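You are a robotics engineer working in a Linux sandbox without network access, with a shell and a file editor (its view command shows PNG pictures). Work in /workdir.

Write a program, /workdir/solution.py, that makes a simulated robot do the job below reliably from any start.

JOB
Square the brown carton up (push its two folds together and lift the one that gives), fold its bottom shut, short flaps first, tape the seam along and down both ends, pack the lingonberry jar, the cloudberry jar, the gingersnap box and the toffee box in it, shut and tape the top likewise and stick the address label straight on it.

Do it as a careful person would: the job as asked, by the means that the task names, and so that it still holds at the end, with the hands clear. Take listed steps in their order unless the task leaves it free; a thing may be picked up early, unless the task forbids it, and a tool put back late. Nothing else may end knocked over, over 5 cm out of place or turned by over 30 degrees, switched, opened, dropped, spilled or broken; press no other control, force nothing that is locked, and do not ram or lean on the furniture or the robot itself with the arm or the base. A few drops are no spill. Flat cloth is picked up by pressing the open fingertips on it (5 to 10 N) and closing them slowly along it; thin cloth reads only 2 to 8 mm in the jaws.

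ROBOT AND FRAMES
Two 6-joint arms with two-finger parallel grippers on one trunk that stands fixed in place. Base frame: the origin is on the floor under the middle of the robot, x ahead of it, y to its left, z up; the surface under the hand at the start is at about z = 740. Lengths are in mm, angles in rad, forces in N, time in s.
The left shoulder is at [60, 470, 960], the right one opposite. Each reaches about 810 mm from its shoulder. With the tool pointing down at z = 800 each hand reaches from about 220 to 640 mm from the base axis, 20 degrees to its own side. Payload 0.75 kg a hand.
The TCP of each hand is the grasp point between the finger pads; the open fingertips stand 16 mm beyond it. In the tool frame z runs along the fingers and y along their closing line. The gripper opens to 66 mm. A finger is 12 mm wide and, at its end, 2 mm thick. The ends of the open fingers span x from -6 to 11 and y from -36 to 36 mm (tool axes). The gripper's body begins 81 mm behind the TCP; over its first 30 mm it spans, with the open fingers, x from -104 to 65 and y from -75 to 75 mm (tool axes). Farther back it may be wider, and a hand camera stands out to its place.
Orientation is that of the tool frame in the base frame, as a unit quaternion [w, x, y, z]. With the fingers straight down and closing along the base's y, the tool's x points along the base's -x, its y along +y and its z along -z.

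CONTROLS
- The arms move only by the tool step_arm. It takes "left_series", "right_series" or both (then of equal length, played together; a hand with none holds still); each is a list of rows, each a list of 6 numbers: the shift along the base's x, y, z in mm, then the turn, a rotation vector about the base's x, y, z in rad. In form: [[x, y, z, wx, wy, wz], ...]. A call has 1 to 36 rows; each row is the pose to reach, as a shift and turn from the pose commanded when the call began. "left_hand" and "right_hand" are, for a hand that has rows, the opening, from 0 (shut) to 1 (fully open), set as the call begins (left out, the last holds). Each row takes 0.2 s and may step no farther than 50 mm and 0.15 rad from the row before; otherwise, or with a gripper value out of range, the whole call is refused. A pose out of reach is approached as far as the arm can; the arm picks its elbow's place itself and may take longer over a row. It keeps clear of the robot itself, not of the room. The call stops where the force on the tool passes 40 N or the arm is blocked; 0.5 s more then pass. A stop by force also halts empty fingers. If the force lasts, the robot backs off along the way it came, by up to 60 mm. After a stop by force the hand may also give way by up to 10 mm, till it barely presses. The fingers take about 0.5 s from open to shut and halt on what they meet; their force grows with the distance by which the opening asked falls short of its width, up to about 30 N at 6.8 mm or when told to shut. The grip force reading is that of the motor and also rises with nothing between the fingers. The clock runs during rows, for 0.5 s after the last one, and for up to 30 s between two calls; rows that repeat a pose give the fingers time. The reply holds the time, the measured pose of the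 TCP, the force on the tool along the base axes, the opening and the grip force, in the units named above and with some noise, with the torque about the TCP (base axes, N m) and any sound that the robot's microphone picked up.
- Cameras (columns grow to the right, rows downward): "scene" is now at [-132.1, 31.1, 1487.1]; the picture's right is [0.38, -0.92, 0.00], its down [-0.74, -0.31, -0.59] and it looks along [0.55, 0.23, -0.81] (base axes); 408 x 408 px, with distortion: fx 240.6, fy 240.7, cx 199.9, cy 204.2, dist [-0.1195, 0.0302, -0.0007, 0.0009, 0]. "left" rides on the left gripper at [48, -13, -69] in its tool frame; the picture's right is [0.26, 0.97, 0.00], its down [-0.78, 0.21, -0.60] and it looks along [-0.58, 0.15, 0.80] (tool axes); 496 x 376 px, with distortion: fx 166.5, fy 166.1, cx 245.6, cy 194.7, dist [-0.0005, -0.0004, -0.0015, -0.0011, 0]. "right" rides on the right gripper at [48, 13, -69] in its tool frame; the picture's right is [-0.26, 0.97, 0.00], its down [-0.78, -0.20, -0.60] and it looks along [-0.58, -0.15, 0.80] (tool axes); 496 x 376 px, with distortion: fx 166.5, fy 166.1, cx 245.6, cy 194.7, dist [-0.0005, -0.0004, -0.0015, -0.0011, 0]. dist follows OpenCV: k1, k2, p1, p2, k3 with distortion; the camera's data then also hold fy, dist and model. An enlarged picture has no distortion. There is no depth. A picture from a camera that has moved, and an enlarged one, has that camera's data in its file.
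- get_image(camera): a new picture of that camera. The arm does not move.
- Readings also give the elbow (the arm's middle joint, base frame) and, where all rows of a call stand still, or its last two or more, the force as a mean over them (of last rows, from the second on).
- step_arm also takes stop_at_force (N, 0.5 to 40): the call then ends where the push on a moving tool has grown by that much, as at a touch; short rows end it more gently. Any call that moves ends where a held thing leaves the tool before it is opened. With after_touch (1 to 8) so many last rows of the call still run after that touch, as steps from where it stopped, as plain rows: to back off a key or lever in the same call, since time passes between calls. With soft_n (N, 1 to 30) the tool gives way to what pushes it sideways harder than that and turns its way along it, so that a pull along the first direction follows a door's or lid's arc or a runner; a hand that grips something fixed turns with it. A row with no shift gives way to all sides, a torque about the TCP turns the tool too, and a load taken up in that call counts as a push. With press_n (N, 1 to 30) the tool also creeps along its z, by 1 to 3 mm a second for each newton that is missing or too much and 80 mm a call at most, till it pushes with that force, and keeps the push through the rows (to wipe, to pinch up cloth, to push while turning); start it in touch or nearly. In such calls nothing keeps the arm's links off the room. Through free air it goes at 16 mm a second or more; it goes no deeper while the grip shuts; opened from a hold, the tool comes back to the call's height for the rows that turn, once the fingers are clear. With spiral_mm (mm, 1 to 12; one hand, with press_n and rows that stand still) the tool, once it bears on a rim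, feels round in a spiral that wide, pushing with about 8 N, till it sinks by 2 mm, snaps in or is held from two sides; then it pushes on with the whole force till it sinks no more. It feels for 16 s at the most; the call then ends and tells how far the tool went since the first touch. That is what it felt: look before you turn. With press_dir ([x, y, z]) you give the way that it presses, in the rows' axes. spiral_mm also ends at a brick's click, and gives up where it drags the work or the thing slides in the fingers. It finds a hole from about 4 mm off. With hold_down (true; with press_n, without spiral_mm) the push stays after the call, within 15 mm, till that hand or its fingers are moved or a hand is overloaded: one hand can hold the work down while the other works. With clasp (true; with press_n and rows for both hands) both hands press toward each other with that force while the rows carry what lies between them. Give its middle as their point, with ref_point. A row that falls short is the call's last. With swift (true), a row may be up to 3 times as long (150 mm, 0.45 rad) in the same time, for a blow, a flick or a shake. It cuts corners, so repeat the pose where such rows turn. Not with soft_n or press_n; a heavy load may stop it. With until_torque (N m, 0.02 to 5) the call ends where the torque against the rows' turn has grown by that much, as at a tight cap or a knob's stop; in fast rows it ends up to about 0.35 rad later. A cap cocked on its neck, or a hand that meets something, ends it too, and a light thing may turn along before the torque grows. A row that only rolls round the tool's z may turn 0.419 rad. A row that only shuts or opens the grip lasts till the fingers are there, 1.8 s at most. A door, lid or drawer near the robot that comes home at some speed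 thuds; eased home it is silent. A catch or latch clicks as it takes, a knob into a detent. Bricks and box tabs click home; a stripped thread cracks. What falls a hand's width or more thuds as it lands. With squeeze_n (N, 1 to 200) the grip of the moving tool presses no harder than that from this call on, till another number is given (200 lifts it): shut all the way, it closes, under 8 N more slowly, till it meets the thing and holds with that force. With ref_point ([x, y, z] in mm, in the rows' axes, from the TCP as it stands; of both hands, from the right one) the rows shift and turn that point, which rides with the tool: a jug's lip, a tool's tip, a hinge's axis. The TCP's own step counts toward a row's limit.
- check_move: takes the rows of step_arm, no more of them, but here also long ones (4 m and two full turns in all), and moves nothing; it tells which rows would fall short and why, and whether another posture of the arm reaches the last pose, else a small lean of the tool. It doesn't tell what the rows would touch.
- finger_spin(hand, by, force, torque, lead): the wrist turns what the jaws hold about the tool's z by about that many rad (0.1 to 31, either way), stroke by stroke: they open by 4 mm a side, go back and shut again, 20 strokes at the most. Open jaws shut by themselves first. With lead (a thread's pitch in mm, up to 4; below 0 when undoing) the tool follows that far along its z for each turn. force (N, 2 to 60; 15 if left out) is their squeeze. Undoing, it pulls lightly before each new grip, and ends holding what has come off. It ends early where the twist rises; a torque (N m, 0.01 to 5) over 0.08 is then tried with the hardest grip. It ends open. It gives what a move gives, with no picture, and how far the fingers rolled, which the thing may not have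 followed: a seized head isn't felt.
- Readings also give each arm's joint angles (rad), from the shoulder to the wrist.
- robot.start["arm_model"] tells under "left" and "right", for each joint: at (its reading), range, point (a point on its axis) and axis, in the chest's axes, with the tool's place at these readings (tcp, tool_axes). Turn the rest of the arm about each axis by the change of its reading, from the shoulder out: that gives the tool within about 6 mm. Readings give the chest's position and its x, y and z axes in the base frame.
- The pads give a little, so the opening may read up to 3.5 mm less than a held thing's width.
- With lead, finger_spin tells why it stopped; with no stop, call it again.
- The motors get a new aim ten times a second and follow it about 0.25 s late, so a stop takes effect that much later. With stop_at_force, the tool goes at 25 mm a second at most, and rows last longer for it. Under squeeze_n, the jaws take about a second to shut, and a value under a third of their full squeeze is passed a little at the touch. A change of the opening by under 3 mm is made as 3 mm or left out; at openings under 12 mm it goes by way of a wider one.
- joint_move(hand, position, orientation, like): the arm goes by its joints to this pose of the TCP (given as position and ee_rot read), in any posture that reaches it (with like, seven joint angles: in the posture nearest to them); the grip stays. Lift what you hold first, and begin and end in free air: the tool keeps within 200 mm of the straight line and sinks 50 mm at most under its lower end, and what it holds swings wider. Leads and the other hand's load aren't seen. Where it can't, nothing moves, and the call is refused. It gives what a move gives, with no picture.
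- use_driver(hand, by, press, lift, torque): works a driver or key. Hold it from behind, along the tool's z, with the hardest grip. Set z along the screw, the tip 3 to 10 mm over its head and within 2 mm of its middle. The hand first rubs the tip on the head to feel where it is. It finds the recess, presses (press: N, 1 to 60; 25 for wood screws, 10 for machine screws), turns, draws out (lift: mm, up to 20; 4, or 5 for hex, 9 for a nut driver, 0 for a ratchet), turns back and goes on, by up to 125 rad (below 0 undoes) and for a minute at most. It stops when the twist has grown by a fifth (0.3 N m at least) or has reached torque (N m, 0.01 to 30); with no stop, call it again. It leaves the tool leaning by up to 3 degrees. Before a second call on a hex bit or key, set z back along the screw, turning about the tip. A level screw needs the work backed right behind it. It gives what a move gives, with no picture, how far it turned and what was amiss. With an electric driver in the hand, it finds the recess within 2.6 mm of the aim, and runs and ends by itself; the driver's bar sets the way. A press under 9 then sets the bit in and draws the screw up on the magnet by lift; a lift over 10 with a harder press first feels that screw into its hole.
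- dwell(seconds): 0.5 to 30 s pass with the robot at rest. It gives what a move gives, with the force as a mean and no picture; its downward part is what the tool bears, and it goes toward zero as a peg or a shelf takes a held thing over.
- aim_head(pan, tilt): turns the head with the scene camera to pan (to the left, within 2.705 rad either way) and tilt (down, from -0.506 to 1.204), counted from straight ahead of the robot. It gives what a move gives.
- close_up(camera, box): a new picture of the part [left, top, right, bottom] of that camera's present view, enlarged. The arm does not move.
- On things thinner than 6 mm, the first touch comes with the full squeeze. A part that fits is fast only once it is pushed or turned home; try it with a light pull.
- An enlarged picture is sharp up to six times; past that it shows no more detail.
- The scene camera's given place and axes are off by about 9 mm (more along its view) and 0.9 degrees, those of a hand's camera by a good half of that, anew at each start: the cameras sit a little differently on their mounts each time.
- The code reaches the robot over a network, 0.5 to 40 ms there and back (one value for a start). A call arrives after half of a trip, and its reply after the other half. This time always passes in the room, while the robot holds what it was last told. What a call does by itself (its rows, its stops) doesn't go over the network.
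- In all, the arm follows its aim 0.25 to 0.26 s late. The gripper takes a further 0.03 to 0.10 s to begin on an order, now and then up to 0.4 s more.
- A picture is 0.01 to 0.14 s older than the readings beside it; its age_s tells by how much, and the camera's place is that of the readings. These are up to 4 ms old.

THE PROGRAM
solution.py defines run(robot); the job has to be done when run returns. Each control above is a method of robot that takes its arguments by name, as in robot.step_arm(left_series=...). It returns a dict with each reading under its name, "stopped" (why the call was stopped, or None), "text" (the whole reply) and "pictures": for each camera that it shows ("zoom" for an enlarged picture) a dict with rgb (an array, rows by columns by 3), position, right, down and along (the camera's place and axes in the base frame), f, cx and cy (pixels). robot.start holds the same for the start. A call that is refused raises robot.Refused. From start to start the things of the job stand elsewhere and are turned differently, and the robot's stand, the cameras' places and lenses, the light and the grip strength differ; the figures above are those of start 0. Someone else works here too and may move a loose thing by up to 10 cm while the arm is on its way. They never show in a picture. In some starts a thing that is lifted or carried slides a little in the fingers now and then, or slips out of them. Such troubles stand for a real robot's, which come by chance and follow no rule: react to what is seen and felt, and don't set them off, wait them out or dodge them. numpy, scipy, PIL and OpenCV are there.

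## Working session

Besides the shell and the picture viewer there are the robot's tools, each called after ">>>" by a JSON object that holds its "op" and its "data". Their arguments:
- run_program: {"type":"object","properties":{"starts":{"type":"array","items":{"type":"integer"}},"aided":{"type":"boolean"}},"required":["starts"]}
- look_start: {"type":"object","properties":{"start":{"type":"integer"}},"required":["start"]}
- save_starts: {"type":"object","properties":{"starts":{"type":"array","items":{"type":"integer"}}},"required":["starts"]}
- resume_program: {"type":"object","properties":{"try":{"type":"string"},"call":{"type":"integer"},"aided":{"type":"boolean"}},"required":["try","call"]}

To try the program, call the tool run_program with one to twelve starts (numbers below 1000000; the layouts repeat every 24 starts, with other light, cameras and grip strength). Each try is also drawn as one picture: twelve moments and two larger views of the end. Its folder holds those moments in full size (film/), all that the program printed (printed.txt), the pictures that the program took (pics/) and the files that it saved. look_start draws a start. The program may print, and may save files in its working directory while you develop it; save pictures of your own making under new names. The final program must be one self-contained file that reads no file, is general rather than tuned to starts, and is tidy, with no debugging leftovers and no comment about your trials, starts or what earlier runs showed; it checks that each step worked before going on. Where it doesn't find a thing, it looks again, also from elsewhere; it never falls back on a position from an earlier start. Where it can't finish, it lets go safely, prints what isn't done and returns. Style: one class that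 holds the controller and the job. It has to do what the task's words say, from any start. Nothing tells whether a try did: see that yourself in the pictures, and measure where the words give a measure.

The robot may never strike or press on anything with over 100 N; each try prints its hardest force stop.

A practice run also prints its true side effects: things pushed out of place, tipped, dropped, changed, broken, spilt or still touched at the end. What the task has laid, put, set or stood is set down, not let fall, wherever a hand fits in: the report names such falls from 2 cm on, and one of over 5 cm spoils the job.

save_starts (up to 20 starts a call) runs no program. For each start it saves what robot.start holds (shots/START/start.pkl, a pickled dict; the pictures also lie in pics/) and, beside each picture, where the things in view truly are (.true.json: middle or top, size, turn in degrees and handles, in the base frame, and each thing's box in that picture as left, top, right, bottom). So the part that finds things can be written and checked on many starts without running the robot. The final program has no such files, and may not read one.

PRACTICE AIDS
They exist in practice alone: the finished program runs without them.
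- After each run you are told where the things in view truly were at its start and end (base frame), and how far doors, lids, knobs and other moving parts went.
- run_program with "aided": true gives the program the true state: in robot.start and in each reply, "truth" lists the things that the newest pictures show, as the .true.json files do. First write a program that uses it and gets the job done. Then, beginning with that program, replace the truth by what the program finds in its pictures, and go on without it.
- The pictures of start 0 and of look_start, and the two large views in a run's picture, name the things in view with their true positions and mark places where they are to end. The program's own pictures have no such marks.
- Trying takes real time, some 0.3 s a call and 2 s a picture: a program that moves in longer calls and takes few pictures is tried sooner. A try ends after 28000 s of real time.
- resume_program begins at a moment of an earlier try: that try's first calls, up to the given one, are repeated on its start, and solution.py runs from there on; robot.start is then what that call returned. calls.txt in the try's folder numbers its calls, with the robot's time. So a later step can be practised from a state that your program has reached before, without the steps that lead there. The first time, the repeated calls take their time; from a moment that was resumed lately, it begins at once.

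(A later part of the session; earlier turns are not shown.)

```bash
cd /workdir/dev; head -c 29000 c4_shape.py
```

```text
CARD = 3.5
SIZES = dict(zip(ITEMS, (vec(85, 50, 40), vec(70, 45, 35), vec(52, 52, 66), vec(52, 52, 66))))
SIDES = ('near', 'right', 'far', 'left')
END = 103.5                                 # from the carton's middle to the outside of an end wall
BOTTOM_UP, UPRIGHT = 175.0, 105.5           # height of the shut end above the table
ROLLER, ROLLER_RADIUS = vec(141.5, -50.5, 0), 12.0
FIRST, LAST = 158.0, -168.0                 # where the roller begins and ends on the carton's outline
SPLAYED = vec(-58, 0, -58, 0)                # where the flaps rest while the carton is packed
ASTRIDE = 58.0                              # the opening of the hand that folds the bottom's first long flap
TAPING = {'left': 1, 'right': -1}           # the sides to which the wrists are bent
LABEL = vec(76, 114)
LABEL_PINCH = 14.0                          # how far the fingertips reach onto it
GUN_HEIGHT = 29.0                           # of its middle plane when it lies on its side
GUN = [block((-153, -29, -18), (-14, -7, 18)), block((-14, -16, -27), (94, 33, 29)), block((16, -46, -27), (64, 63, 29)),
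       block((-2, -34, -27), (82, 51, 29)), block((70, -45, -29), (135, -20, 29)), block((128, -63, -29), (154, -26, 29))]
GUN_PINCH = (vec(-38, -18, -4), tool(180))  # the hand on the handle, its camera toward the nose
GUN_GRASP = relative(GUN_PINCH, (np.zeros(3), np.eye(3)))


def lying_carton(x, y, yaw, lean=90.0, shut=False):
    """The carton on a long wall whose middle is at x, y; its `upper` end faces the robot."""
    floor = (vec(x, y, TABLE), rz(yaw))
    return {'floor': floor, 'frame': within(floor, (vec(70 * cos(lean), 0, CARD + 70 * sin(lean)), rx(90))), 'lean': lean,
            'upper': np.zeros(4), 'lower': np.full(4, 90.0 * shut), 'top': None}


def yaw_of(frame):
    return bearing(frame[1][:, 0])


def squared(flat, shove):
    return lying_carton(*(flat['floor'][0] + shove * flat['floor'][1][:, 0])[:2], yaw_of(flat['floor']))


def item_boxes(name, frame):
    x, y, z = SIZES[name] / 2
    if 'jar' in name:
        return placed(frame, [(np.zeros(3), rz(a), vec(x, 0.42 * y, z)) for a in (0, 45, 90, 135)])
    return placed(frame, [block((-x, -y, -z), (x, y, z))])


def standing_carton(x, y, yaw, top, upper=(0, 0, 0, 0), lean=90.0):
    floor = (vec(x, y, TABLE), rz(yaw))
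    return {'floor': floor, 'frame': raised(floor, top - 54), 'lean': lean, 'upper': vec(*upper),
            'lower': np.full(4, 90.0 * (top == UPRIGHT)), 'top': top}


def carton_panels(carton):
    """Walls and flaps as boxes, by side and part."""
    slant = 70 * vec(cos(carton['lean']), sin(carton['lean']), 0)
    panels = {}
    for k, side in enumerate(SIDES):
        long, way = k % 2 == 0, 1 if k in (1, 2) else -1
        half, height = (100, 50.5) if long else (70, 47.0)
        wall = within(carton['frame'], (way * (slant if long else vec(100, 0, 0)),
                                        rz(180 * (k // 2) + (0 if long else carton['lean']))))
        panels[side, 'wall'] = placed(wall, [block((-half, -CARD, -height), (half, 0, height))])[0]
        for part, way in (('upper', 1), ('lower', -1)):
            hinge = within(wall, (way * height * UP, rx(-way * carton[part][k])))
            panels[side, part] = placed(hinge, [block((2.5 - half, -CARD, 0), (half - 2.5, 0, 70 * way))])[0]
    return panels


def carton_boxes(carton, *without):
    """The carton's panels, but for the upper flaps of the sides named."""
    return [b for (side, part), b in carton_panels(carton).items() if part != 'upper' or side not in without]


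def on_floor(carton, poses):
    """A list of {hand: pose} in the carton's floor frame as a path for each hand."""
    return {h: [within(carton['floor'], p[h]) for p in poses] for h in poses[0]}


def lifted(poses, by):
    return {h: raised(p, by) for h, p in poses.items()}


def facing(hand, dip, skew=0.0, roll=0.0):
    """Tool axes, in the carton's floor frame, of a hand that points at the carton from its own end."""
    return tool(90 + 90 * SIDE[hand] + skew, dip, roll)


def carried(carton, goal, lift):
    """The carton's frames on the way to a goal frame, with its lowest edge `lift` above the table."""
    corners = (skin(carton_boxes(carton), 500) - carton['frame'][0]) @ carton['frame'][1]
    frames = [between(carton['frame'], goal, part) for part in np.linspace(0, 1, 9)]
    return [carton['frame'], *[(vec(*p[:2], TABLE + lift - (corners @ r[2]).min()), r) for p, r in frames], goal]


def outline(top, way):
    """The roller's middle, and the outward normal, `way` mm from the middle of the seam, over the edge and down the end."""
    flat, radius = END - 6, ROLLER_RADIUS + 5
    angle = np.clip((abs(way) - flat) / radius, 0, math.pi / 2)
    normal = vec(np.sign(way) * math.sin(angle), 0, math.cos(angle))
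    down = max(0.0, abs(way) - flat - radius * math.pi / 2)
    return vec(np.clip(way, -flat, flat), 0, top - 5 - down) + radius * normal, normal


def leading(axes, normal, spots):
    """Of the tool's spots the one that first meets a face with this normal."""
    return min(spots, key=lambda s: normal @ axes @ vec(*s))


def span(frames, carton):
    """Points on the carton at each of its frames."""
    points = (skin(carton_boxes(carton), 45) - carton['frame'][0]) @ carton['frame'][1]
    return np.array([p + points @ r.T for p, r in frames])


class Moves:
    # ------------------------------------------------- the hands at the carton
    # Poses are in the carton's floor frame: x along it to the right, y away from the robot, z up from the table.

    @staticmethod
    def at_fold(hand, lean, squeeze, shove, across, dip, skew):
        """The left fingertips stop the left fold, and the right ones push the right fold up along its arc, while both
        shove the carton to the right. Past square, it rocks up on its right lower edge between them."""
        rock = np.interp(lean, (108, 150), (0, 34))
        along, out = (vec(cos(a), 0, sin(a)) for a in (lean - rock, lean - rock + 90))
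        if hand == 'left':
            dip = np.interp(lean, (30, 80, 90, 112, 150), (dip, 42, 42, 37, 15))
            point = vec(min(0, 1.3 * squeeze) - np.interp(lean, (45, 88), (200, 202)), 0, 10.5 * cos(dip))
            if lean > 88:
                point = 200 * vec(-cos(rock), 0, sin(rock)) + 11 * along + 0.5 * out + 4 * UP
        else:
            dip, skew = np.interp(lean, (10, 30), (dip, 55)), np.interp(lean, (20, 80), (skew, 0))
            point = 140 * along + vec(-squeeze, 0, 2)
            if lean > 88:
                point = np.interp(lean, (115, 135), (140, 130)) * along + 3 * out + 4 * UP
        return reaching(vec(100 + np.interp(lean, (30, 80), (0, shove)), across, 0) + point, facing(hand, dip, -SIDE[hand] * skew), TOE)

    @staticmethod
    def on_flat(hand, x, dip, skew):
        return reaching(vec(x, 0, np.interp(x, (-100, 40), (7, 12))), facing(hand, dip, skew), HEEL)

    @staticmethod
    def at_short_flap(hand, top, angle, skew):
        """The upper finger of the open hand on a short flap; the lower one stays outside the wall."""
        dip, radius = np.interp(angle, (90, 135, 145), (58, 66, 70)), np.interp(angle, (90, 105), (52, 50))
        side = SIDE[hand]
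        axes = facing(hand, dip, skew, 90 * side)
        normal = vec(side * cos(angle), 0, sin(angle))
        point = vec(side * (100 - radius * sin(angle)), 0, top - 7 + radius * cos(angle)) + CARD * normal
        return reaching(point, axes, leading(axes, normal, [(5, y * np.sign(axes[2, 1]), TIP) for y in (33, 35)]))

    @staticmethod
    def at_long_flap(hand, top, angle, radius, side, skew, dip, inside=False):
        """The shut hand on the near flap (side -1) or on the far one. A flap that leans out is lifted by its edge."""
        axes = facing(hand, dip, skew * side * SIDE[hand])
        normal = vec(0, side * cos(angle), sin(angle))
        point = vec(SIDE[hand] * np.interp(angle, (45, 80), (0, 8)), side * (70 - radius * sin(angle)), top - CARD + radius * cos(angle))
        corners = [(x, y, TIP) for x in (TOE[0], HEEL[0]) for y in (-3, 3)]
        if inside:
            return reaching(point, axes, leading(axes, -normal, corners))
        if angle < 0:
            point, normal = vec(0, side * (70 - 76 * sin(angle)), top - CARD + 70 * cos(angle) + radius - 70), vec(0, side, 0)
        return reaching(point + CARD * normal, axes, leading(axes, normal, corners))

    @staticmethod
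    def astride(hand, top, angle, radius, side, skew, dip):
        """The inner finger of the open hand on a long flap; the outer one, lower down, keeps the wall from giving way."""
        axes = rx(-22 * side) @ facing(hand, dip, skew * side * SIDE[hand])
        normal = vec(0, side * cos(angle), sin(angle))
        point = vec(SIDE[hand] * 6, side * (70 - radius * sin(angle)), top - CARD + radius * cos(angle)) + CARD * normal
        inner = -side * np.sign(axes[1, 1]) * (ASTRIDE / 2 + 1)
        return reaching(point, axes, leading(axes, normal, [(x, inner, TIP) for x in (TOE[0], HEEL[0])]))

    @staticmethod
    def on_top(top, height, x, y, skew, dip):
        """The open left hand on the shut flaps."""
        return reaching(vec(x, y, top + height), facing('left', dip, skew), HEEL)

    @staticmethod
    def at_seam(grasp, top, way, lean, off=0.0, y=0.0, tilt=0.0):
        """The right hand with the gun's roller `off` the carton's outline; at lean 0 the gun's nose points down.
        On the left end wall, a tilt lifts the wrist."""
        middle, normal = outline(top, way)
        axes = rx(-np.interp(lean, (35, 60), (0, tilt))) @ np.column_stack([(sin(lean), 0, -cos(lean)), (cos(lean), 0, sin(lean)), (0, -1, 0)])
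        return carrier((middle + off * normal + vec(0, y, 0) - axes @ ROLLER, axes), grasp)

    def cutting(self, grasp, top):
        """The gun so far above the tape's end that its blade has cut the tape."""
        return raised(self.at_seam(grasp, top, LAST, 65, 22), 150)

    @staticmethod
    def at_end_wall(hand, squeeze, roll, tilt):
        """In the carton's own frame: the fingertips on an end wall, near the shut bottom."""
        side = SIDE[hand]
        axes = facing(hand, 0, 0, -side * roll) @ ry(tilt)
        return reaching(vec(side * (END - squeeze), -24, 16), axes, leading(axes, vec(side, 0, 0), [TOE, HEEL]))

    # ------------------------------------------------------------ the variants

    @staticmethod
    def ways_of_each(carton, keys, poses):
        """For each hand its variants: poses(hand, *key) in the carton's floor frame, entered from above."""
        def ways(hand):
            for key in keys[hand]:
                path = [within(carton['floor'], p) for p in poses(hand, *key)]
                yield key, [raised(path[0], 55), *path]
        return {h: ways(h) for h in keys}

    def drag_ways(self, carton, goal):
        """Fingertips press on the flat carton and drag it; it takes both hands to turn it."""
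        frames = [relative(carton['floor'], between(carton['floor'], goal['floor'], t)) for t in np.linspace(0, 1, 5)]
        spots = {'left': -40, 'right': 160} if abs(yaw_of(frames[-1])) > 5 else {'right': 80}
        frames = frames if len(spots) == 2 else [(position, np.eye(3)) for position, _ in frames]
        keys = {h: [(x, d, s) for d in (70, 55, 45) for s in (0, 25, 50, -25)] for h, x in spots.items()}
        return self.ways_of_each(carton, keys, lambda h, *key: [within(f, self.on_flat(h, *key)) for f in frames])

    def square_ways(self, carton, shove):
        keys = {h: [(a, d, s) for d in dips for s in (0, 20, 38) for a in (0, -25, 25)] for h, dips in (('left', (62, 66)), ('right', (55, 62)))}
        stations = [(carton['lean'], -14)] + [s for s in ((10, 8), (30, 5), (80, 2), (110, 0), (130, 0), (146, 0)) if s[0] > carton['lean']]
        return self.ways_of_each(carton, keys, lambda h, *key: [self.at_fold(h, *s, shove, *key) for s in stations])

    def short_flap_ways(self, carton):
        return self.ways_of_each(carton, dict.fromkeys(HANDS, ((0,), (12,), (-12,), (-22,))),
                                 lambda h, skew: [self.at_short_flap(h, carton['top'], a, skew) for a in (-25, 30, 90, 135, 160)])

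    def long_flap_path(self, carton, hand, side, skew, dip, x=0.0):
        top, start = carton['top'], min(0, carton['upper'][1 + side])
        stations = [(part * start, 55) for part in (1, 0.7, 0.35) if start < -12 or part == 1]
        stations += [(0, 55), (20, 55), (45, 55), (60, 52), (75, 50), (95, 48)]
        path = [self.at_long_flap(hand, top, *station, side, skew, dip) for station in stations]
        outside = path[0][0] + vec(0, 20 * side, -2), path[0][1]
        return [within(carton['floor'], (p + vec(SIDE[hand] * x, 0, 0), r)) for p, r in (raised(outside, 70), outside, *path)]

    def astride_path(self, carton, hand, side, skew, dip):
        stations = ((min(0, carton['upper'][1 + side]), 55), (20, 55), (45, 54), (60, 50), (75, 46), (95, 43))
        path = [self.astride(hand, carton['top'], *station, side, skew, dip) for station in stations]
        outside = path[0][0] + vec(0, 20 * side, -2), path[0][1]
        return [within(carton['floor'], pose) for pose in (raised(outside, 70), outside, *path)]

    def long_flap_ways(self, carton, hand, side):
        for x, dip, skew in itertools.product((0, 16, 32), (50, 60), (12, 0, 25, -12)):
            yield (skew, dip, x), {hand: self.long_flap_path(carton, hand, side, skew, dip, x)}

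    def second_flap_rooms(self, carton, without=()):
        """For each hand and side that the long flaps may be begun with, the room for the other hand on the other side."""
        return {(h, side): self.room_for(self.long_flap_ways(carton, OTHER[h], -side), 0, -30, without) for side in (-1, 1) for h in HANDS}

    def first_flap_ways(self, carton, without=()):
        """One hand folds a long flap. Meanwhile the other one holds the empty carton by the opposite flap,
        or keeps both short flaps of the packed one down."""
        top, panels, rooms = carton['top'], carton_panels(carton), self.second_flap_rooms(carton, without)
        rooms = {(h, side): room for (h, side), room in rooms.items() if carton['upper'][1 - side] < max(15, carton['upper'][1 + side] + 1)}
        beginnings = [key for key, room in rooms.items() if room >= min(max(rooms.values()), 6)]
        for dip, (hand, side), (lean, way), skew in itertools.product((50, 40), beginnings, ((90, -1), (80, 1), (90, 1), (80, -1)), (0, 12, -12)):
            other, k = OTHER[hand], 1 - side
            if top == UPRIGHT:
                hold = within(carton['floor'], reaching(vec(0, -26 * side, top - 19), tool(90 * way * side, lean), (5, 0, TIP)))
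            else:
                hold = within(panels[SIDES[k], 'upper'], (vec(0, 0, 18), rz(-90 * k) @ facing(other, lean - 22 + 10 * way)))
            path = self.long_flap_path(carton, hand, side, skew, dip, 62) if top == UPRIGHT else self.astride_path(carton, hand, side, skew, dip)
            yield (hand, side, skew, dip), {hand: path, other: [raised(hold, 85), hold]}

    def splay_ways(self, carton):
        """Each hand bends one long flap out of the way."""
        return tuple(self.ways_of_each(carton, {h: [(way * SIDE[h], s, d) for d in (50, 60) for s in (25, 12, 0, -12)] for h in HANDS},
                                       lambda h, *key: [self.at_long_flap(h, carton['top'], a, 55, *key, True) for a in (20, -30, -70, -110)])
                     for way in (1, -1))

    def first_end_ways(self, carton, grasp):
        top = carton['top']
        for lean in (-65, -55, -45):
            gun = [self.at_seam(grasp, top, *p) for p in ((FIRST, lean, 25), (FIRST, lean), (124, lean), (95, -10), (25, -5))]
            for hold in ((-12, 0, 0, 45), (-12, 0, 0, 37), (-12, 0, 15, 37)):
                yield (lean, hold), on_floor(carton, [{'left': self.on_top(top, 0, *hold), 'right': g} for g in gun])

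    def last_end_way(self, carton, grasp, avoid, beat=-np.inf):
        """The room, the gun's lean and tilt, and the left hand's hold for the left end, where the arms cross.
        The more level the gun, the less does the roller's push pry the jaws open."""
        top, walls, gun = carton['top'], carton_boxes(carton), placed(grasp, GUN)
        holds = list(itertools.product((10, -30), (0, 35), (-10, 15, -30, 35, -50), (45, 55, 35, 65)))
        best = (beat, None, None, None)
        for lean, tilt in ((78, 0), (78, 14), (78, 26), (72, 26)):
            path = [self.at_seam(grasp, top, *p, tilt=tilt) for p in ((-125, lean, 12), (-134, lean, -5), (LAST, lean))] + [self.cutting(grasp, top)]
            right, room = inverse('right', *map(np.array, zip(*[within(carton['floor'], p) for p in path])), TAPING['right'])
            room = min(room.min() - 10, self.clearance('right', right, avoid, walls, 22, gun).min() + 10)
            if room > best[0] and best[0] < 15:
                poses = [within(carton['floor'], self.on_top(top, -6, *hold)) for hold in holds]
                left, reach = inverse('left', *map(np.array, zip(*poses)), TAPING['left'])
                reach = np.minimum(reach, self.clearance('left', left, avoid, walls, 66, []) - 4) + 10
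                apart = self.clearance('left', left, [], self.arm_boxes('right', right[1], 22, gun), 66, []) - 4
                rooms = np.minimum(np.minimum(apart, reach), room)
                k = np.argmax(rooms + 0.05 * np.minimum(apart, 50))
                best = max(best, (rooms[k], lean, tilt, holds[k]), key=lambda b: b[0])
        return best

    def pinch_ways(self, carton, goal):
        """A hand pinches a flap and carries the carton to its goal."""
        frames = carried(carton, goal['frame'], 12)
        panels = carton_panels(carton)
        pinches = [(h, 2, 'upper', 0, facing(h, dip)) for h in HANDS[::-1] for dip in (70, 55, 85)]
        if goal['top'] is None:
            pinches = [(h, k, part, 50 * (k - 2), rx(-90) @ tool(heading, dip)) for h in HANDS[::-1] for k in (2 - SIDE[h], 2 + SIDE[h])
                       for part in ('upper', 'lower') if not carton[part][k] > 30 for dip in (85, 68) for heading in (90, -90)]
        elif carton['top'] is None:
            pinches += [(h, 2 - SIDE[h], 'upper', across * SIDE[h], rx(-90) @ tool(90, dip)) for h in HANDS[::-1]
                        for dip, across in ((48, -13), (35, 5), (25, 25))]
        for key, (hand, k, part, across, axes) in enumerate(pinches):
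            pinch = within(relative(carton['frame'], panels[SIDES[k], part]), (vec(across, 0, 18 if part == 'upper' else -18), rz(-90 * k) @ axes))
            path = [within(f, pinch) for f in frames]
            entry = backed((path[0][0] + 20 * carton['frame'][1][:, 2] * (goal['top'] is not None), path[0][1]), 36)
            yield key, {hand: [entry, *path, raised(path[-1], 50)]}

    def roll_over_ways(self, carton, goal):
        """The hands clasp the carton by its ends and roll it away from the robot onto its side."""
        frames = carried(carton, (goal['frame'][0], goal['frame'][1] @ rx(180)), 16)

        def ways(hand):
            for key in [(roll, tilt) for tilt in (12, 24, 33, -24) for roll in (60, 90, 30, 10)]:
                loose = self.at_end_wall(hand, -22, *key)
                path = [within(frames[0], loose), *[within(f, self.at_end_wall(hand, 0, *key)) for f in frames], within(frames[-1], loose)]
                yield key, [raised(path[0], 40), *path, raised(path[-1], 40)]
        return {h: ways(h) for h in HANDS}

    @staticmethod
    def gun_ways(gun, grasp=GUN_GRASP):
        """The right hand takes the lying gun by its handle and rolls it up on its nose, so that it can't swivel."""
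        for skew, lean in ((0, 0), (6, 0), (-6, 0), (6, 6), (12, 6), (12, 12), (16, 16), (-12, 0)):
            path = [carrier((vec(*gun[0][:2], TABLE + 63 * sin(a) + GUN_HEIGHT * cos(a)), gun[1] @ rx(a)), grasp) for a in (0, 22, 34, 46, 58, 66)]
            first = path[0][0] + 20 * sin(lean) * UP, gun[1] @ rx(lean) @ rz(skew) @ gun[1].T @ path[0][1]
            yield (skew, lean), {'right': [raised(first, 70), first, *path[1:-1], raised(path[-1], 130)]}

    @staticmethod
    def item_grasp(name, dip):
        """The tool's pose in an item's frame."""
        return vec(0, 0, SIZES[name][2] / 2 - (12 if 'jar' in name else 11)), tool(0, dip)

    def item_ways(self, hand, name, frame, dips):
        """Down onto an item, or onto its place, from above."""
        toward = bearing(frame[0] - shoulder_of(hand))
        yaws = toward + np.arange(0, 360, 30) if 'jar' in name else yaw_of(frame) + vec(0, 180)
        for dip in dips:
            for yaw in sorted(yaws, key=lambda a: abs(wrap(a - toward))):
                pose = within((frame[0], rz(yaw)), self.item_grasp(name, dip))
                yield dip, {hand: [raised(pose, 75), pose]}

    def packing_ways(self, name, dips=(78, 85, 70, 62)):
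        """The jars go in the middle, and the boxes at the ends, where the hand has to lean inward with them."""
        half, end = SIZES[name] / 2, 1 - 2 * (ITEMS.index(name) % 2)
        for dip, heading in itertools.product(dips, (90, -90)):
            if 'jar' in name:
                frames = [(vec(0, y * end, 5 + half[2]), rz(heading)) for y in (32, 30)]
            else:
                frames = [within((vec(x * end, y * np.sign(heading), 8), ry(-lean * end)), (vec(end * half[1], 0, half[2]), rz(heading)))
                          for x, lean in ((42, 22), (39, 22), (41, 26), (38, 18)) for y in (60 - half[0], 50 - half[0])]
            for frame in frames:
                frame = within(self.carton['floor'], frame)
                pose = within(frame, self.item_grasp(name, dip))
                yield (dip, frame), {'right': [raised(pose, 185), raised(pose, 60), pose]}

    @staticmethod
    def label_grasp(skew, dip, roll):
        """The tool's pose in the frame of the label's pinched end; x runs along the label."""
        return reaching(np.zeros(3), tool(skew, dip, roll), (4, 0, TIP))

    def peel_ways(self, label):
        """The left hand pinches the end of the label that hangs over the feeder's edge, and draws it off."""
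        end = within(label, (vec(0, LABEL_PINCH - LABEL[1] / 2, 0), rz(90)))
        for dip, skew, roll in itertools.product((12, 20), (0, -15, 15, -30, 30, -45), (90, -90)):
            pose = within(end, self.label_grasp(skew, dip, roll))
            path = [raised(backed(pose, 45), 30), backed(pose, 45), pose, raised(pose, 60), raised(pose, 130)]
            yield (skew, dip, roll), {'left': path}

    def over_top(self, key, y, height, slope, x=0.0):
        """The left hand with the label's pinched end at a height over the carton, and the label sloping down from it."""
        end = vec(x + LABEL_PINCH - LABEL[1] / 2, y, UPRIGHT + height), ry(slope)
        return within(end, self.label_grasp(*key))

    def on_label(self, x, y, skew, dip):
        return reaching(vec(x, y, UPRIGHT), facing('right', dip, skew), HEEL)

    def wipe_ways(self, y):
        for dip, skew in itertools.product((55, 65, 45), (0, 12, -12)):
            yield (skew, dip), {'right': [within(self.carton['floor'], self.on_label(x, y, skew, dip)) for x in (50, -52)]}

    # -------------------------------------------------------------- the places

    def foot_room(self, carton, frames, without=()):
        """How far the carton keeps from other things at these frames."""
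        return gaps(span(frames, carton), self.obstacles('carton', *without)).min()

    def carrying_room(self, carton, goal):
        """The room on the way to a goal; the carton needn't keep farther from anything than it is now."""
        frames = carried(carton, goal['frame'], 12)
        return min(self.foot_room(carton, frames[1:]) + max(5, 15 - self.foot_room(carton, frames[:1])), self.foot_room(goal, frames[-1:]) + 5)

    @staticmethod
    def best_of(candidates, tests, enough, least=-12.0):
        """The first candidate that has enough room in all tests, else the one with the most: its room and itself."""
        best = (least, None)
        for candidate in candidates:
            room = np.inf
            for test in tests:
                room = min(room, test(candidate, best[0] + 1))
                if room <= best[0] + 1.5:
                    break
            else:
                best = (room, candidate)
                if room >= enough:
                    break
        return best

    def room_for(self, ways, opening, beat, without=(), **options):
        return self.choose(ways, self.obstacles('carton', *without), [], 12, beat, openings=dict.fromkeys(HANDS, opening), **options)[0]

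    def standing_place(self, lying, top, beat=-12.0):
        """Where a lying carton can be stood up."""
        x, y = lying['floor'][0][:2]
        yaw = yaw_of(lying['floor'])
        places = (standing_carton(u, v, w, top) for w in (yaw, -90) for v in (y, y + 40, y - 40) for u in (330, 300, 360, 275))
        return self.best_of(places, [lambda c, b: self.carrying_room(lying, c),
                                     lambda c, b: self.room_for(self.pinch_ways(lying, c), 30, max(b, beat))], 10)

    def squaring_place(self, flat):
        """Where there is room to square the flat carton up, best also to stand it up, and how far to shove it."""
        x, y = within(flat['floor'], (vec(70, 0, 0), np.eye(3)))[0][:2]
        yaw = yaw_of(flat['floor'])
        moves = sorted(itertools.product(range(310, 491, 20), range(-160, 161, 20), {-90, -80, -70, -100, yaw}),
                       key=lambda m: math.hypot(m[0] - 440, m[1], 2 * (m[2] - yaw), 2 * (m[2] + 80)))
        places = [lying_carton(u - 70 * cos(w), y + v - 70 * sin(w), w, flat['lean']) for u, v, w in moves]
        least = min(self.foot_room(flat, [flat['frame']]) - 1, 8)
        places = [flat] + [c for c in places if self.foot_room(flat, [between(flat['frame'], c['frame'], t) for t in (0.3, 0.6, 1)]) >= least]
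        tests = [lambda c, b: self.room_for(self.square_ways(*c), 0, b),
                 lambda c, b: np.inf if c[0] is flat else self.room_for(self.drag_ways(flat, c[0]), 66, b),
                 lambda c, b: self.foot_room(squared(*c), [squared(*c)['frame']]) - 5,
                 lambda c, b: self.standing_place(squared(*c), BOTTOM_UP, b)[0]]
        best = self.best_of(((c, shove) for c in places if c['floor'][0][0] > 400 for shove in (45, 0, 80)), tests, 7, 4)
        return best if best[1] else self.best_of(((c, shove) for c in places for shove in (45, 0, 80)), tests[:3], 7)

    def turning_place(self, lying, top):
        """Where the lying carton can be stood up: where it lies, or else where it can be carried."""
        y = lying['floor'][0][1]
        places = (lying_carton(u, y + v, w, lying['lean'], top == UPRIGHT)
                  for v in (0, 50, -50, 100) for w in (-45, -25, -70) for u in (400, 430, 370, 460))
        return self.best_of(itertools.chain([lying], places), [
            lambda c, b: np.inf if c is lying else self.carrying_room(lying, c),
            lambda c, b: np.inf if c is lying else self.room_for(self.pinch_ways(lying, c), 30, b),
            lambda c, b: self.standing_place(c, top, b)[0] + 6 * (c is lying)], 11)

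    def lying_place(self, carton, beat=-12.0):
        """Where the carton, its bottom taped, can be rolled over and then stood up."""
        y = carton['floor'][0][1]
        places = (lying_carton(u, y + v, w, shut=True) for w in (-70, -85) for v in (-30, 0, -70) for u in (420, 400, 445, 380, 470))
        return self.best_of(places, [
            lambda c, b: self.foot_room(carton, carried(carton, (c['frame'][0], c['frame'][1] @ rx(180)), 16)[1:]) + 5,
            lambda c, b: self.room_for(self.roll_over_ways(carton, c), 32, max(b, beat)),
            lambda c, b: self.standing_place(c, UPRIGHT, max(b, beat))[0]], 10)

    def working_place(self, top):
        """Where the hands have room to shut and tape the carton."""
        gone = ITEMS if top == UPRIGHT else ()
        free = self.obstacles('carton', 'gun', *gone)
        grips = {'left': 66, 'right': 22}
        shut = lambda c: {**c, 'upper': np.full(4, 90.0)}
        opened = lambda c: {**c, 'upper': SPLAYED * (top == UPRIGHT)}
        tests = [lambda c, b: self.foot_room(c, [c['frame']]) + 5,
                 lambda c, b: self.last_end_way(shut(c), GUN_GRASP, free, min(b, 14))[0],
                 lambda c, b: self.room_for(self.short_flap_ways(c), 66, b, gone) + 5,
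                 lambda c, b: max(self.second_flap_rooms(opened(c), gone).values()) + 5,
                 lambda c, b: self.room_for(self.first_flap_ways(opened(c), gone), 50, b - 5, gone) + 5,
                 lambda c, b: self.choose(self.first_end_ways(shut(c), GUN_GRASP), free, carton_boxes(shut(c)), 20, b, openings=grips,
                                          held={'right': placed(GUN_GRASP, GUN)}, bends=TAPING)[0]]
        if top == BOTTOM_UP:
            tests.append(lambda c, b: self.lying_place(shut(c), b - 5)
```

```bash
cd /workdir/dev; tail -c +29001 c4_shape.py; cat c3_plan.py
```

```text
[0] + 5)
        else:
            tests.append(lambda c, b: self.room_for(self.splay_ways(c), 0, b - 5) + 5)
        spots = sorted(itertools.product(range(300, 441, 20), range(-240, -39, 20), (-45, -55, -65, -75)),
                       key=lambda s: math.hypot(s[0] - 360, s[1] + 130, 4 * (s[2] + 55)))
        return self.best_of((standing_carton(*s, top) for s in spots), tests, 15 if top == BOTTOM_UP else 12)

    def packing_way(self, name, dips=(78, 85, 70, 62)):
        sides = [b for (_, part), b in carton_panels(self.carton).items() if part != 'lower']
        avoid, best = self.obstacles('carton', name) + sides, (-np.inf,)
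        for dip in dips:
            held = placed(relative(self.item_grasp(name, dip), (np.zeros(3), np.eye(3))), [block(-SIZES[name] / 2, SIZES[name] / 2)])
            found = self.choose(self.packing_ways(name, [dip]), avoid, [], 6, openings={'right': SIZES[name][1] + 8},
                                held={'right': [] if 'jar' in name else held}, bends={'right': 1})
            best = max(best, found, key=lambda f: f[0])
        return best

    def item_room(self, hand, name, frame, dips, beat=-np.inf):
        return self.choose(self.item_ways(hand, name, frame, dips), self.obstacles(name), [], 8, beat,
                           openings={hand: min(66, SIZES[name][1] + 16)}, bends={hand: 1})

    def passing_place(self, name, dip):
        """Where the left hand can set an item down for the right hand to take it at this dip."""
        start, half = self.things[name], SIZES[name] / 2
        dips = [d for d in (75, 60, 48) if self.item_room('left', name, start, [d], 0)[0] > 1]
        others = self.obstacles(name, 'board')

        def places():
            for x, y in sorted(itertools.product(range(240, 481, 20), range(-220, 161, 20)), key=lambda p: math.hypot(p[0] - 300, p[1])):
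                for yaw in (0,) if 'jar' in name else (-90, -65, -115, -40):
                    points = vec(x, y, TABLE + 4) + skin([block(-half * (1, 1, 0), half * (1, 1, 0))], 30) @ rz(yaw).T
                    board = gaps(points[:, None], self.world['board'])
                    if board.min() > 10 or gaps((points[:, None] + vec(x, y, TABLE + 4)) / 2, self.world['board']).max() < -3.9:
                        level = TABLE + (0 if board.min() > 10 else 8)
                        if gaps((points + 15 * UP)[None], others)[0] > 18:
                            yield vec(x, y, level + half[2]), rz(yaw)

        room, place = self.best_of(places(), [lambda f, b: self.item_room('right', name, f, [dip], b)[0],
                                              lambda f, b: self.item_room('left', name, f, dips, b)[0]], 8)
        return room, place, dips

class Planner:
    BODY = [block((-300, -640, 0), (178, 640, 838))] + [block((-90, y - 110, 800), (135, y + 110, 1000)) for y in (-470, 470)]
    PALM = [block((-38, -76, -101), (19, 76, -76)), block((-115, -22, -141), (-38, 22, -95)),
            block((19, -30, -92), (65, 30, -72)), block((-32, -38, -137), (24, 38, -101)),
            block((-28, -30, -225), (28, 30, -137))]
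    PALM_SKIN = skin(PALM, 26)
    FOREARM = skin([block((-30, -32, -28), (290, 32, 28))], 45)

    # -------------------------------------------------------------- planning

    @staticmethod
    def finger_points(opening):
        """Points on the fingers, and which of them belong to the tips."""
        points = []
        for z in (16, 4, -8, -21, -34, -48, -62, -76):
            low, high = np.interp(z, (-57, 16), (-27, -2)), np.interp(z, (-57, 16), (27, 11))
            for y in (opening / 2, min(76, opening / 2 + 3 + 0.466 * (16 - z))):
                points += [(x, s * y, z) for x in (low, high) for s in (1, -1)]
        points = np.array(points)
        return points, points[:, 2] > -25

    def arm_boxes(self, hand, q, opening=None, held=None):
        elbow, _, upper, fore, _, _ = arm_frames(hand, q)
        half = (self.opening[hand] if opening is None else opening) / 2
        fingers = [block((-13, -half - 14, -10), (16, half + 14, 16)), block((-27, -half - 38, -76), (27, half + 38, -10))]
        return (placed(forward(hand, q), self.PALM + fingers + (self.held[hand] if held is None else held))
                + placed((elbow, fore), [block((-35, -35, -32), (300, 35, 32))])
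                + placed((shoulder_of(hand), upper), [block((-35, -50, 0), (80, 50, 330))]))

    def obstacles(self, *without):
        return self.BODY + [b for name, boxes in self.world.items() if name not in without for b in boxes]

    def clearance(self, hand, track, avoid, touch=None, opening=None, held=None):
        """The arm's least distance from the boxes and the table at each posture.
        With `touch`, the fingertips and what they hold may meet those boxes and the table."""
        elbow, wrist, upper, fore, _, axes = arm_frames(hand, np.asarray(track))
        ahead = np.cross(upper[..., 1], UP)
        fingers, tips = self.finger_points(self.opening[hand] if opening is None else opening)
        held = self.held[hand] if held is None else held
        ends = np.concatenate([fingers[tips]] + ([skin(held, 24)] if held else []))
        turned = np.swapaxes(axes, 1, 2)
        origin = (wrist + 200 * axes[..., 2])[:, None]
        body = origin + np.concatenate([fingers[~tips], self.PALM_SKIN]) @ turned
        ends = origin + ends @ turned
        forearm = elbow[:, None] + self.FOREARM @ np.swapaxes(fore, 1, 2)
        strict = avoid + list(touch or ())
        least = np.min([gaps(body, strict), gaps(forearm, strict), body[..., 2].min(axis=1) - TABLE,
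                        gaps(ends, avoid), np.einsum('ij,ij->i', wrist - shoulder_of(hand), ahead) - 70], axis=0)
        if hand == 'right' and self.grasp is not None:      # the gun would swivel in a steep hand
            least = np.minimum(least, 300 * (0.66 - np.abs(axes[:, 2, 2])))
        return least if touch is not None else np.minimum(least, ends[..., 2].min(axis=1) - TABLE)

    def rate(self, paths, avoid, touch=None, openings=None, held=None, beat=-np.inf, bends=None):
        """How well the hands can follow their poses: the least room (mm) to limits and obstacles, and the tracks."""
        openings, held, score, tracks = openings or {}, held or {}, 40.0, {}
        options = {}
        for hand, poses in subdivide(paths, 30, 0.17).items():
            options[hand] = []
            for bend in (bends[hand],) if bends else (1, -1):
                track, room = inverse(hand, *poses, bend)
                room = room.min() - 60 * max(0.0, np.abs(np.diff(track, axis=0)).max() - 0.5) - 4 * (bend < 0)
                options[hand].append((room, bend, track))
            score = min(score, max(options[hand])[0])
        for hand, found in options.items():
            if score <= beat:
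                return score, None
            tracks[hand] = max(found)[2]
            score = min(score, self.clearance(hand, tracks[hand], avoid, touch, openings.get(hand), held.get(hand)).min())
        if len(tracks) == 2 and score > beat:
            for k in np.unique(np.linspace(0, len(tracks['left']) - 1, 6).astype(int)):
                right = self.arm_boxes('right', tracks['right'][k], openings.get('right'), held.get('right'))
                score = min(score, 12 + self.clearance('left', tracks['left'][k:k + 1], [], right, openings.get('left'), []).min())
        return score, tracks

    def choose(self, variants, avoid, touch=None, enough=20.0, beat=-np.inf, **options):
        """The best of (key, paths) pairs, or the first with enough room: its room, key, paths and tracks.
        Hands that don't depend on each other come with their own (key, path) pairs; a tuple holds groups of variants."""
        best = (beat, None, None, None)
        if isinstance(variants, tuple):
            for group in variants:
                if best[0] < enough:
                    best = max(best, self.choose(group, avoid, touch, enough, best[0], **options), key=lambda b: b[0])
            return best
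        if isinstance(variants, dict):
            found = {}
            for hand, own in variants.items():
                found[hand] = self.choose(((key, {hand: path}) for key, path in own), avoid, touch, enough, beat, **options)
                if found[hand][2] is None:
                    return best
            variants = [({h: f[1] for h, f in found.items()}, {h: f[2][h] for h, f in found.items()})]
        for key, paths in variants:
            score, tracks = self.rate(paths, avoid, touch, beat=best[0] + 0.5, **options)
            if score > best[0] + 0.5:
                best = (score, key, paths, tracks)
                if score >= enough:
                    break
        return best

    def free_way(self, hand, goal, avoid, opening):
        """Postures from the arm's present one to `goal` between which it is clear of everything."""
        for options in ((28, 1.5, 0), (16, 1.5, 0), (22, 4, 250), (12, 8, 400), (6, 14, 800)):
            way = self.search_way(hand, goal, avoid, opening, *options)
            if way is not None:
                return way
        raise Failed(f'the {hand} arm finds no free way')

    def search_way(self, hand, goal, avoid, opening, margin, give, tries):
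        start = self.aim[hand]
        ends = self.clearance(hand, [start, goal], avoid, opening=opening)
        ends = np.minimum(np.maximum(ends - give, np.minimum(ends - 1.5, 1)), margin)
        tips = forward(hand, np.array([start, goal]))[0]

        def clear(a, b):
            way = np.linspace(a, b, 2 + int(np.abs((b - a) * (1.3, 1.3, 1, 0.5, 0.6, 0.4)).sum() / 0.04))
            away = np.linalg.norm(forward(hand, way)[0][:, None] - tips, axis=2)
            need = np.minimum((ends + np.maximum(away - 15, 0) * margin / 200).min(axis=1), margin)
            for part in (slice(None, None, 5), slice(None)):
                if (self.clearance(hand, way[part], avoid, opening=opening) < need[part]).any():
                    return False
            return True

        def exits(q):
            """Postures just above or behind one."""
            pose, found = forward(hand, q), [q]
            for up, back in ((50, 0), (0, 60), (60, 60), (130, 0), (130, 90), (220, 40)):
                near, room = inverse(hand, *raised(backed(pose, back), up), np.sign(q[4]))
                if room > 0 and np.abs(near - q).max() < 1.2:
                    found.append(near)
            found += [q + vec(0, -lift, 0, 0, 0, 0) for lift in (0.2, 0.45, 0.8) if q[1] - lift > -1.2]
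            return [e for e in found if e is q or clear(q, e)]

        def length(way):
            return np.abs(np.diff(way, axis=0) * (1.3, 1.3, 1, 0.5, 0.6, 0.5)).max(axis=1).sum() + 0.03 * len(way)

        def nearest(tree, q):
            return tree[np.argmin(np.linalg.norm((np.array([branch[-1] for branch in tree]) - q) * (1.3, 1.3, 1, 0.5, 0.6, 0.4), axis=1))]

        if clear(start, goal):
            return [goal]
        first, last = exits(start), exits(goal)
        for way in sorted(([start, a, b, goal] for a in first for b in last), key=length):
            if clear(way[1], way[2]):
                return way[1:]
        random = np.random.default_rng(tries)
        trees = [[start, q] for q in first], [[goal, q] for q in last]
        for attempt in range(tries):
            own, other = trees[attempt % 2], trees[1 - attempt % 2]
            target = (start + goal) / 2 + vec(0, -0.35, -0.2, 0, 0, 0) + random.normal(size=6) * (0.5, 0.35, 0.45, 1, 0.9, 0.6)
            target = np.clip(target, JOINT_RANGE[:, 0] + 0.2, JOINT_RANGE[:, 1] - 0.2)
            branch = nearest(own, target)
            q = branch[-1] + (target - branch[-1]) * min(1, 0.6 / length([branch[-1], target]))
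            if clear(branch[-1], q):
                own.append(branch + [q])
                if clear(q, nearest(other, q)[-1]):
                    way = (own[-1] + nearest(other, q)[::-1])[::1 - 2 * (attempt % 2)]
                    kept = [0]
                    while kept[-1] < len(way) - 1:
                        kept.append(next(k for k in range(len(way) - 1, 0, -1) if k == kept[-1] + 1 or clear(way[kept[-1]], way[k])))
                    return [way[k] for k in kept[1:]]
        return None

    def sweep(self, hand, way, pace):
        """A track through postures, easing in and out."""
        way = np.array([self.aim[hand], *way])
        fine = np.concatenate([way[:1]] + [np.linspace(a, b, 25)[1:] for a, b in zip(way, way[1:])])
        p, r = forward(hand, fine)
        steps = np.max([np.linalg.norm(np.diff(p, axis=0), axis=1) / 42, np.abs(np.diff(fine, axis=0)).max(axis=1) / 0.14,
                        np.linalg.norm(turn_of(r[1:] @ np.swapaxes(r[:-1], 1, 2)), axis=1) / 0.125], axis=0)
        rows = np.r_[0, np.cumsum(steps + 1e-6)] / pace
        marks = np.r_[np.linspace(0, rows[-1], math.ceil(rows[-1]) + 1)[1:-1], rows[-1] - min(0.3, rows[-1] / 3), rows[-1]]
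        return list(np.column_stack([np.interp(marks, rows, fine[:, j]) for j in range(6)]))

    def travel(self, goals, grips=None, pace=1.0, without=()):
        """Go to joint angles through free air, both arms at once where they keep clear of each other."""
        grips, avoid = grips or {}, self.obstacles(*without)
        widths = {**self.opening, **grips}
        if len(goals) == 2:
            tracks = {h: self.sweep(h, self.free_way(h, q, avoid, widths[h]), pace) for h, q in goals.items()}
            pairs = [[t[min(k, len(t) - 1)] for t in (tracks['left'], tracks['right'])]
                     for k in range(max(len(t) for t in tracks.values()))]
            apart = [self.clearance('left', [a], self.arm_boxes('right', b), opening=66)[0] for a, b in pairs]
            bent = all(np.abs(np.array(t)[:, 4]).min() > 0.1 for t in tracks.values())
            if bent and min(apart) >= min(25, apart[0] - 2, apart[-1] - 2) and self.play(tracks, grips):
                return self.arrive(*goals)
        for hand in sorted(goals, key=lambda h: SIDE[h] * forward(h, goals[h])[0][1]):
            others = avoid + self.arm_boxes(OTHER[hand], self.aim[OTHER[hand]])
            for _ in range(3):
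                track = self.sweep(hand, self.free_way(hand, goals[hand], others, widths[hand]), pace)
                if self.swing(hand, track, {hand: grips[hand]} if hand in grips else None):
                    break
                self.resync(hand)
            else:
                raise Failed(f'the {hand} arm does not get through')
            self.arrive(hand)

    def swing(self, hand, track, grips):
        for straight, part in itertools.groupby(track[:-1], key=lambda q: abs(q[4]) < 0.22):
            part = list(part)
            after = track[[q is part[-1] for q in track].index(True) + 1]
            if straight and after[4] * self.aim[hand][4] < 0:
                if not self.leap(hand, after):
                    return False
            elif after is not track[-1]:
                if not self.play({hand: part}, grips):
                    return False
            else:
                return self.play({hand: part + [after]}, grips)
        return self.play({hand: track[-1:]}, grips)

    def arrive(self, *hands):
        for hand in hands:
            if not self.held[hand]:
                self.take_in(hand, 0.8 if np.linalg.norm(self.lag(hand)) > 3 else 0.25)

    def posture(self, hand, pose):
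        (q, room), (flipped, other) = inverse(hand, *pose, 1), inverse(hand, *pose, -1)
        if max(room, other) < 0:
            raise Failed(f'the {hand} hand cannot reach {np.round(pose[0])}')
        return q if room > 0 else flipped

    def park(self, *hands, pace=1.0):
        goals = {h: self.posture(h, (vec(300, -520 * SIDE[h], 1090), DOWN)) for h in hands}
        goals = {h: q for h, q in goals.items() if np.abs(q - self.aim[h]).max() > 0.05}
        self.travel(goals, pace=pace)
```

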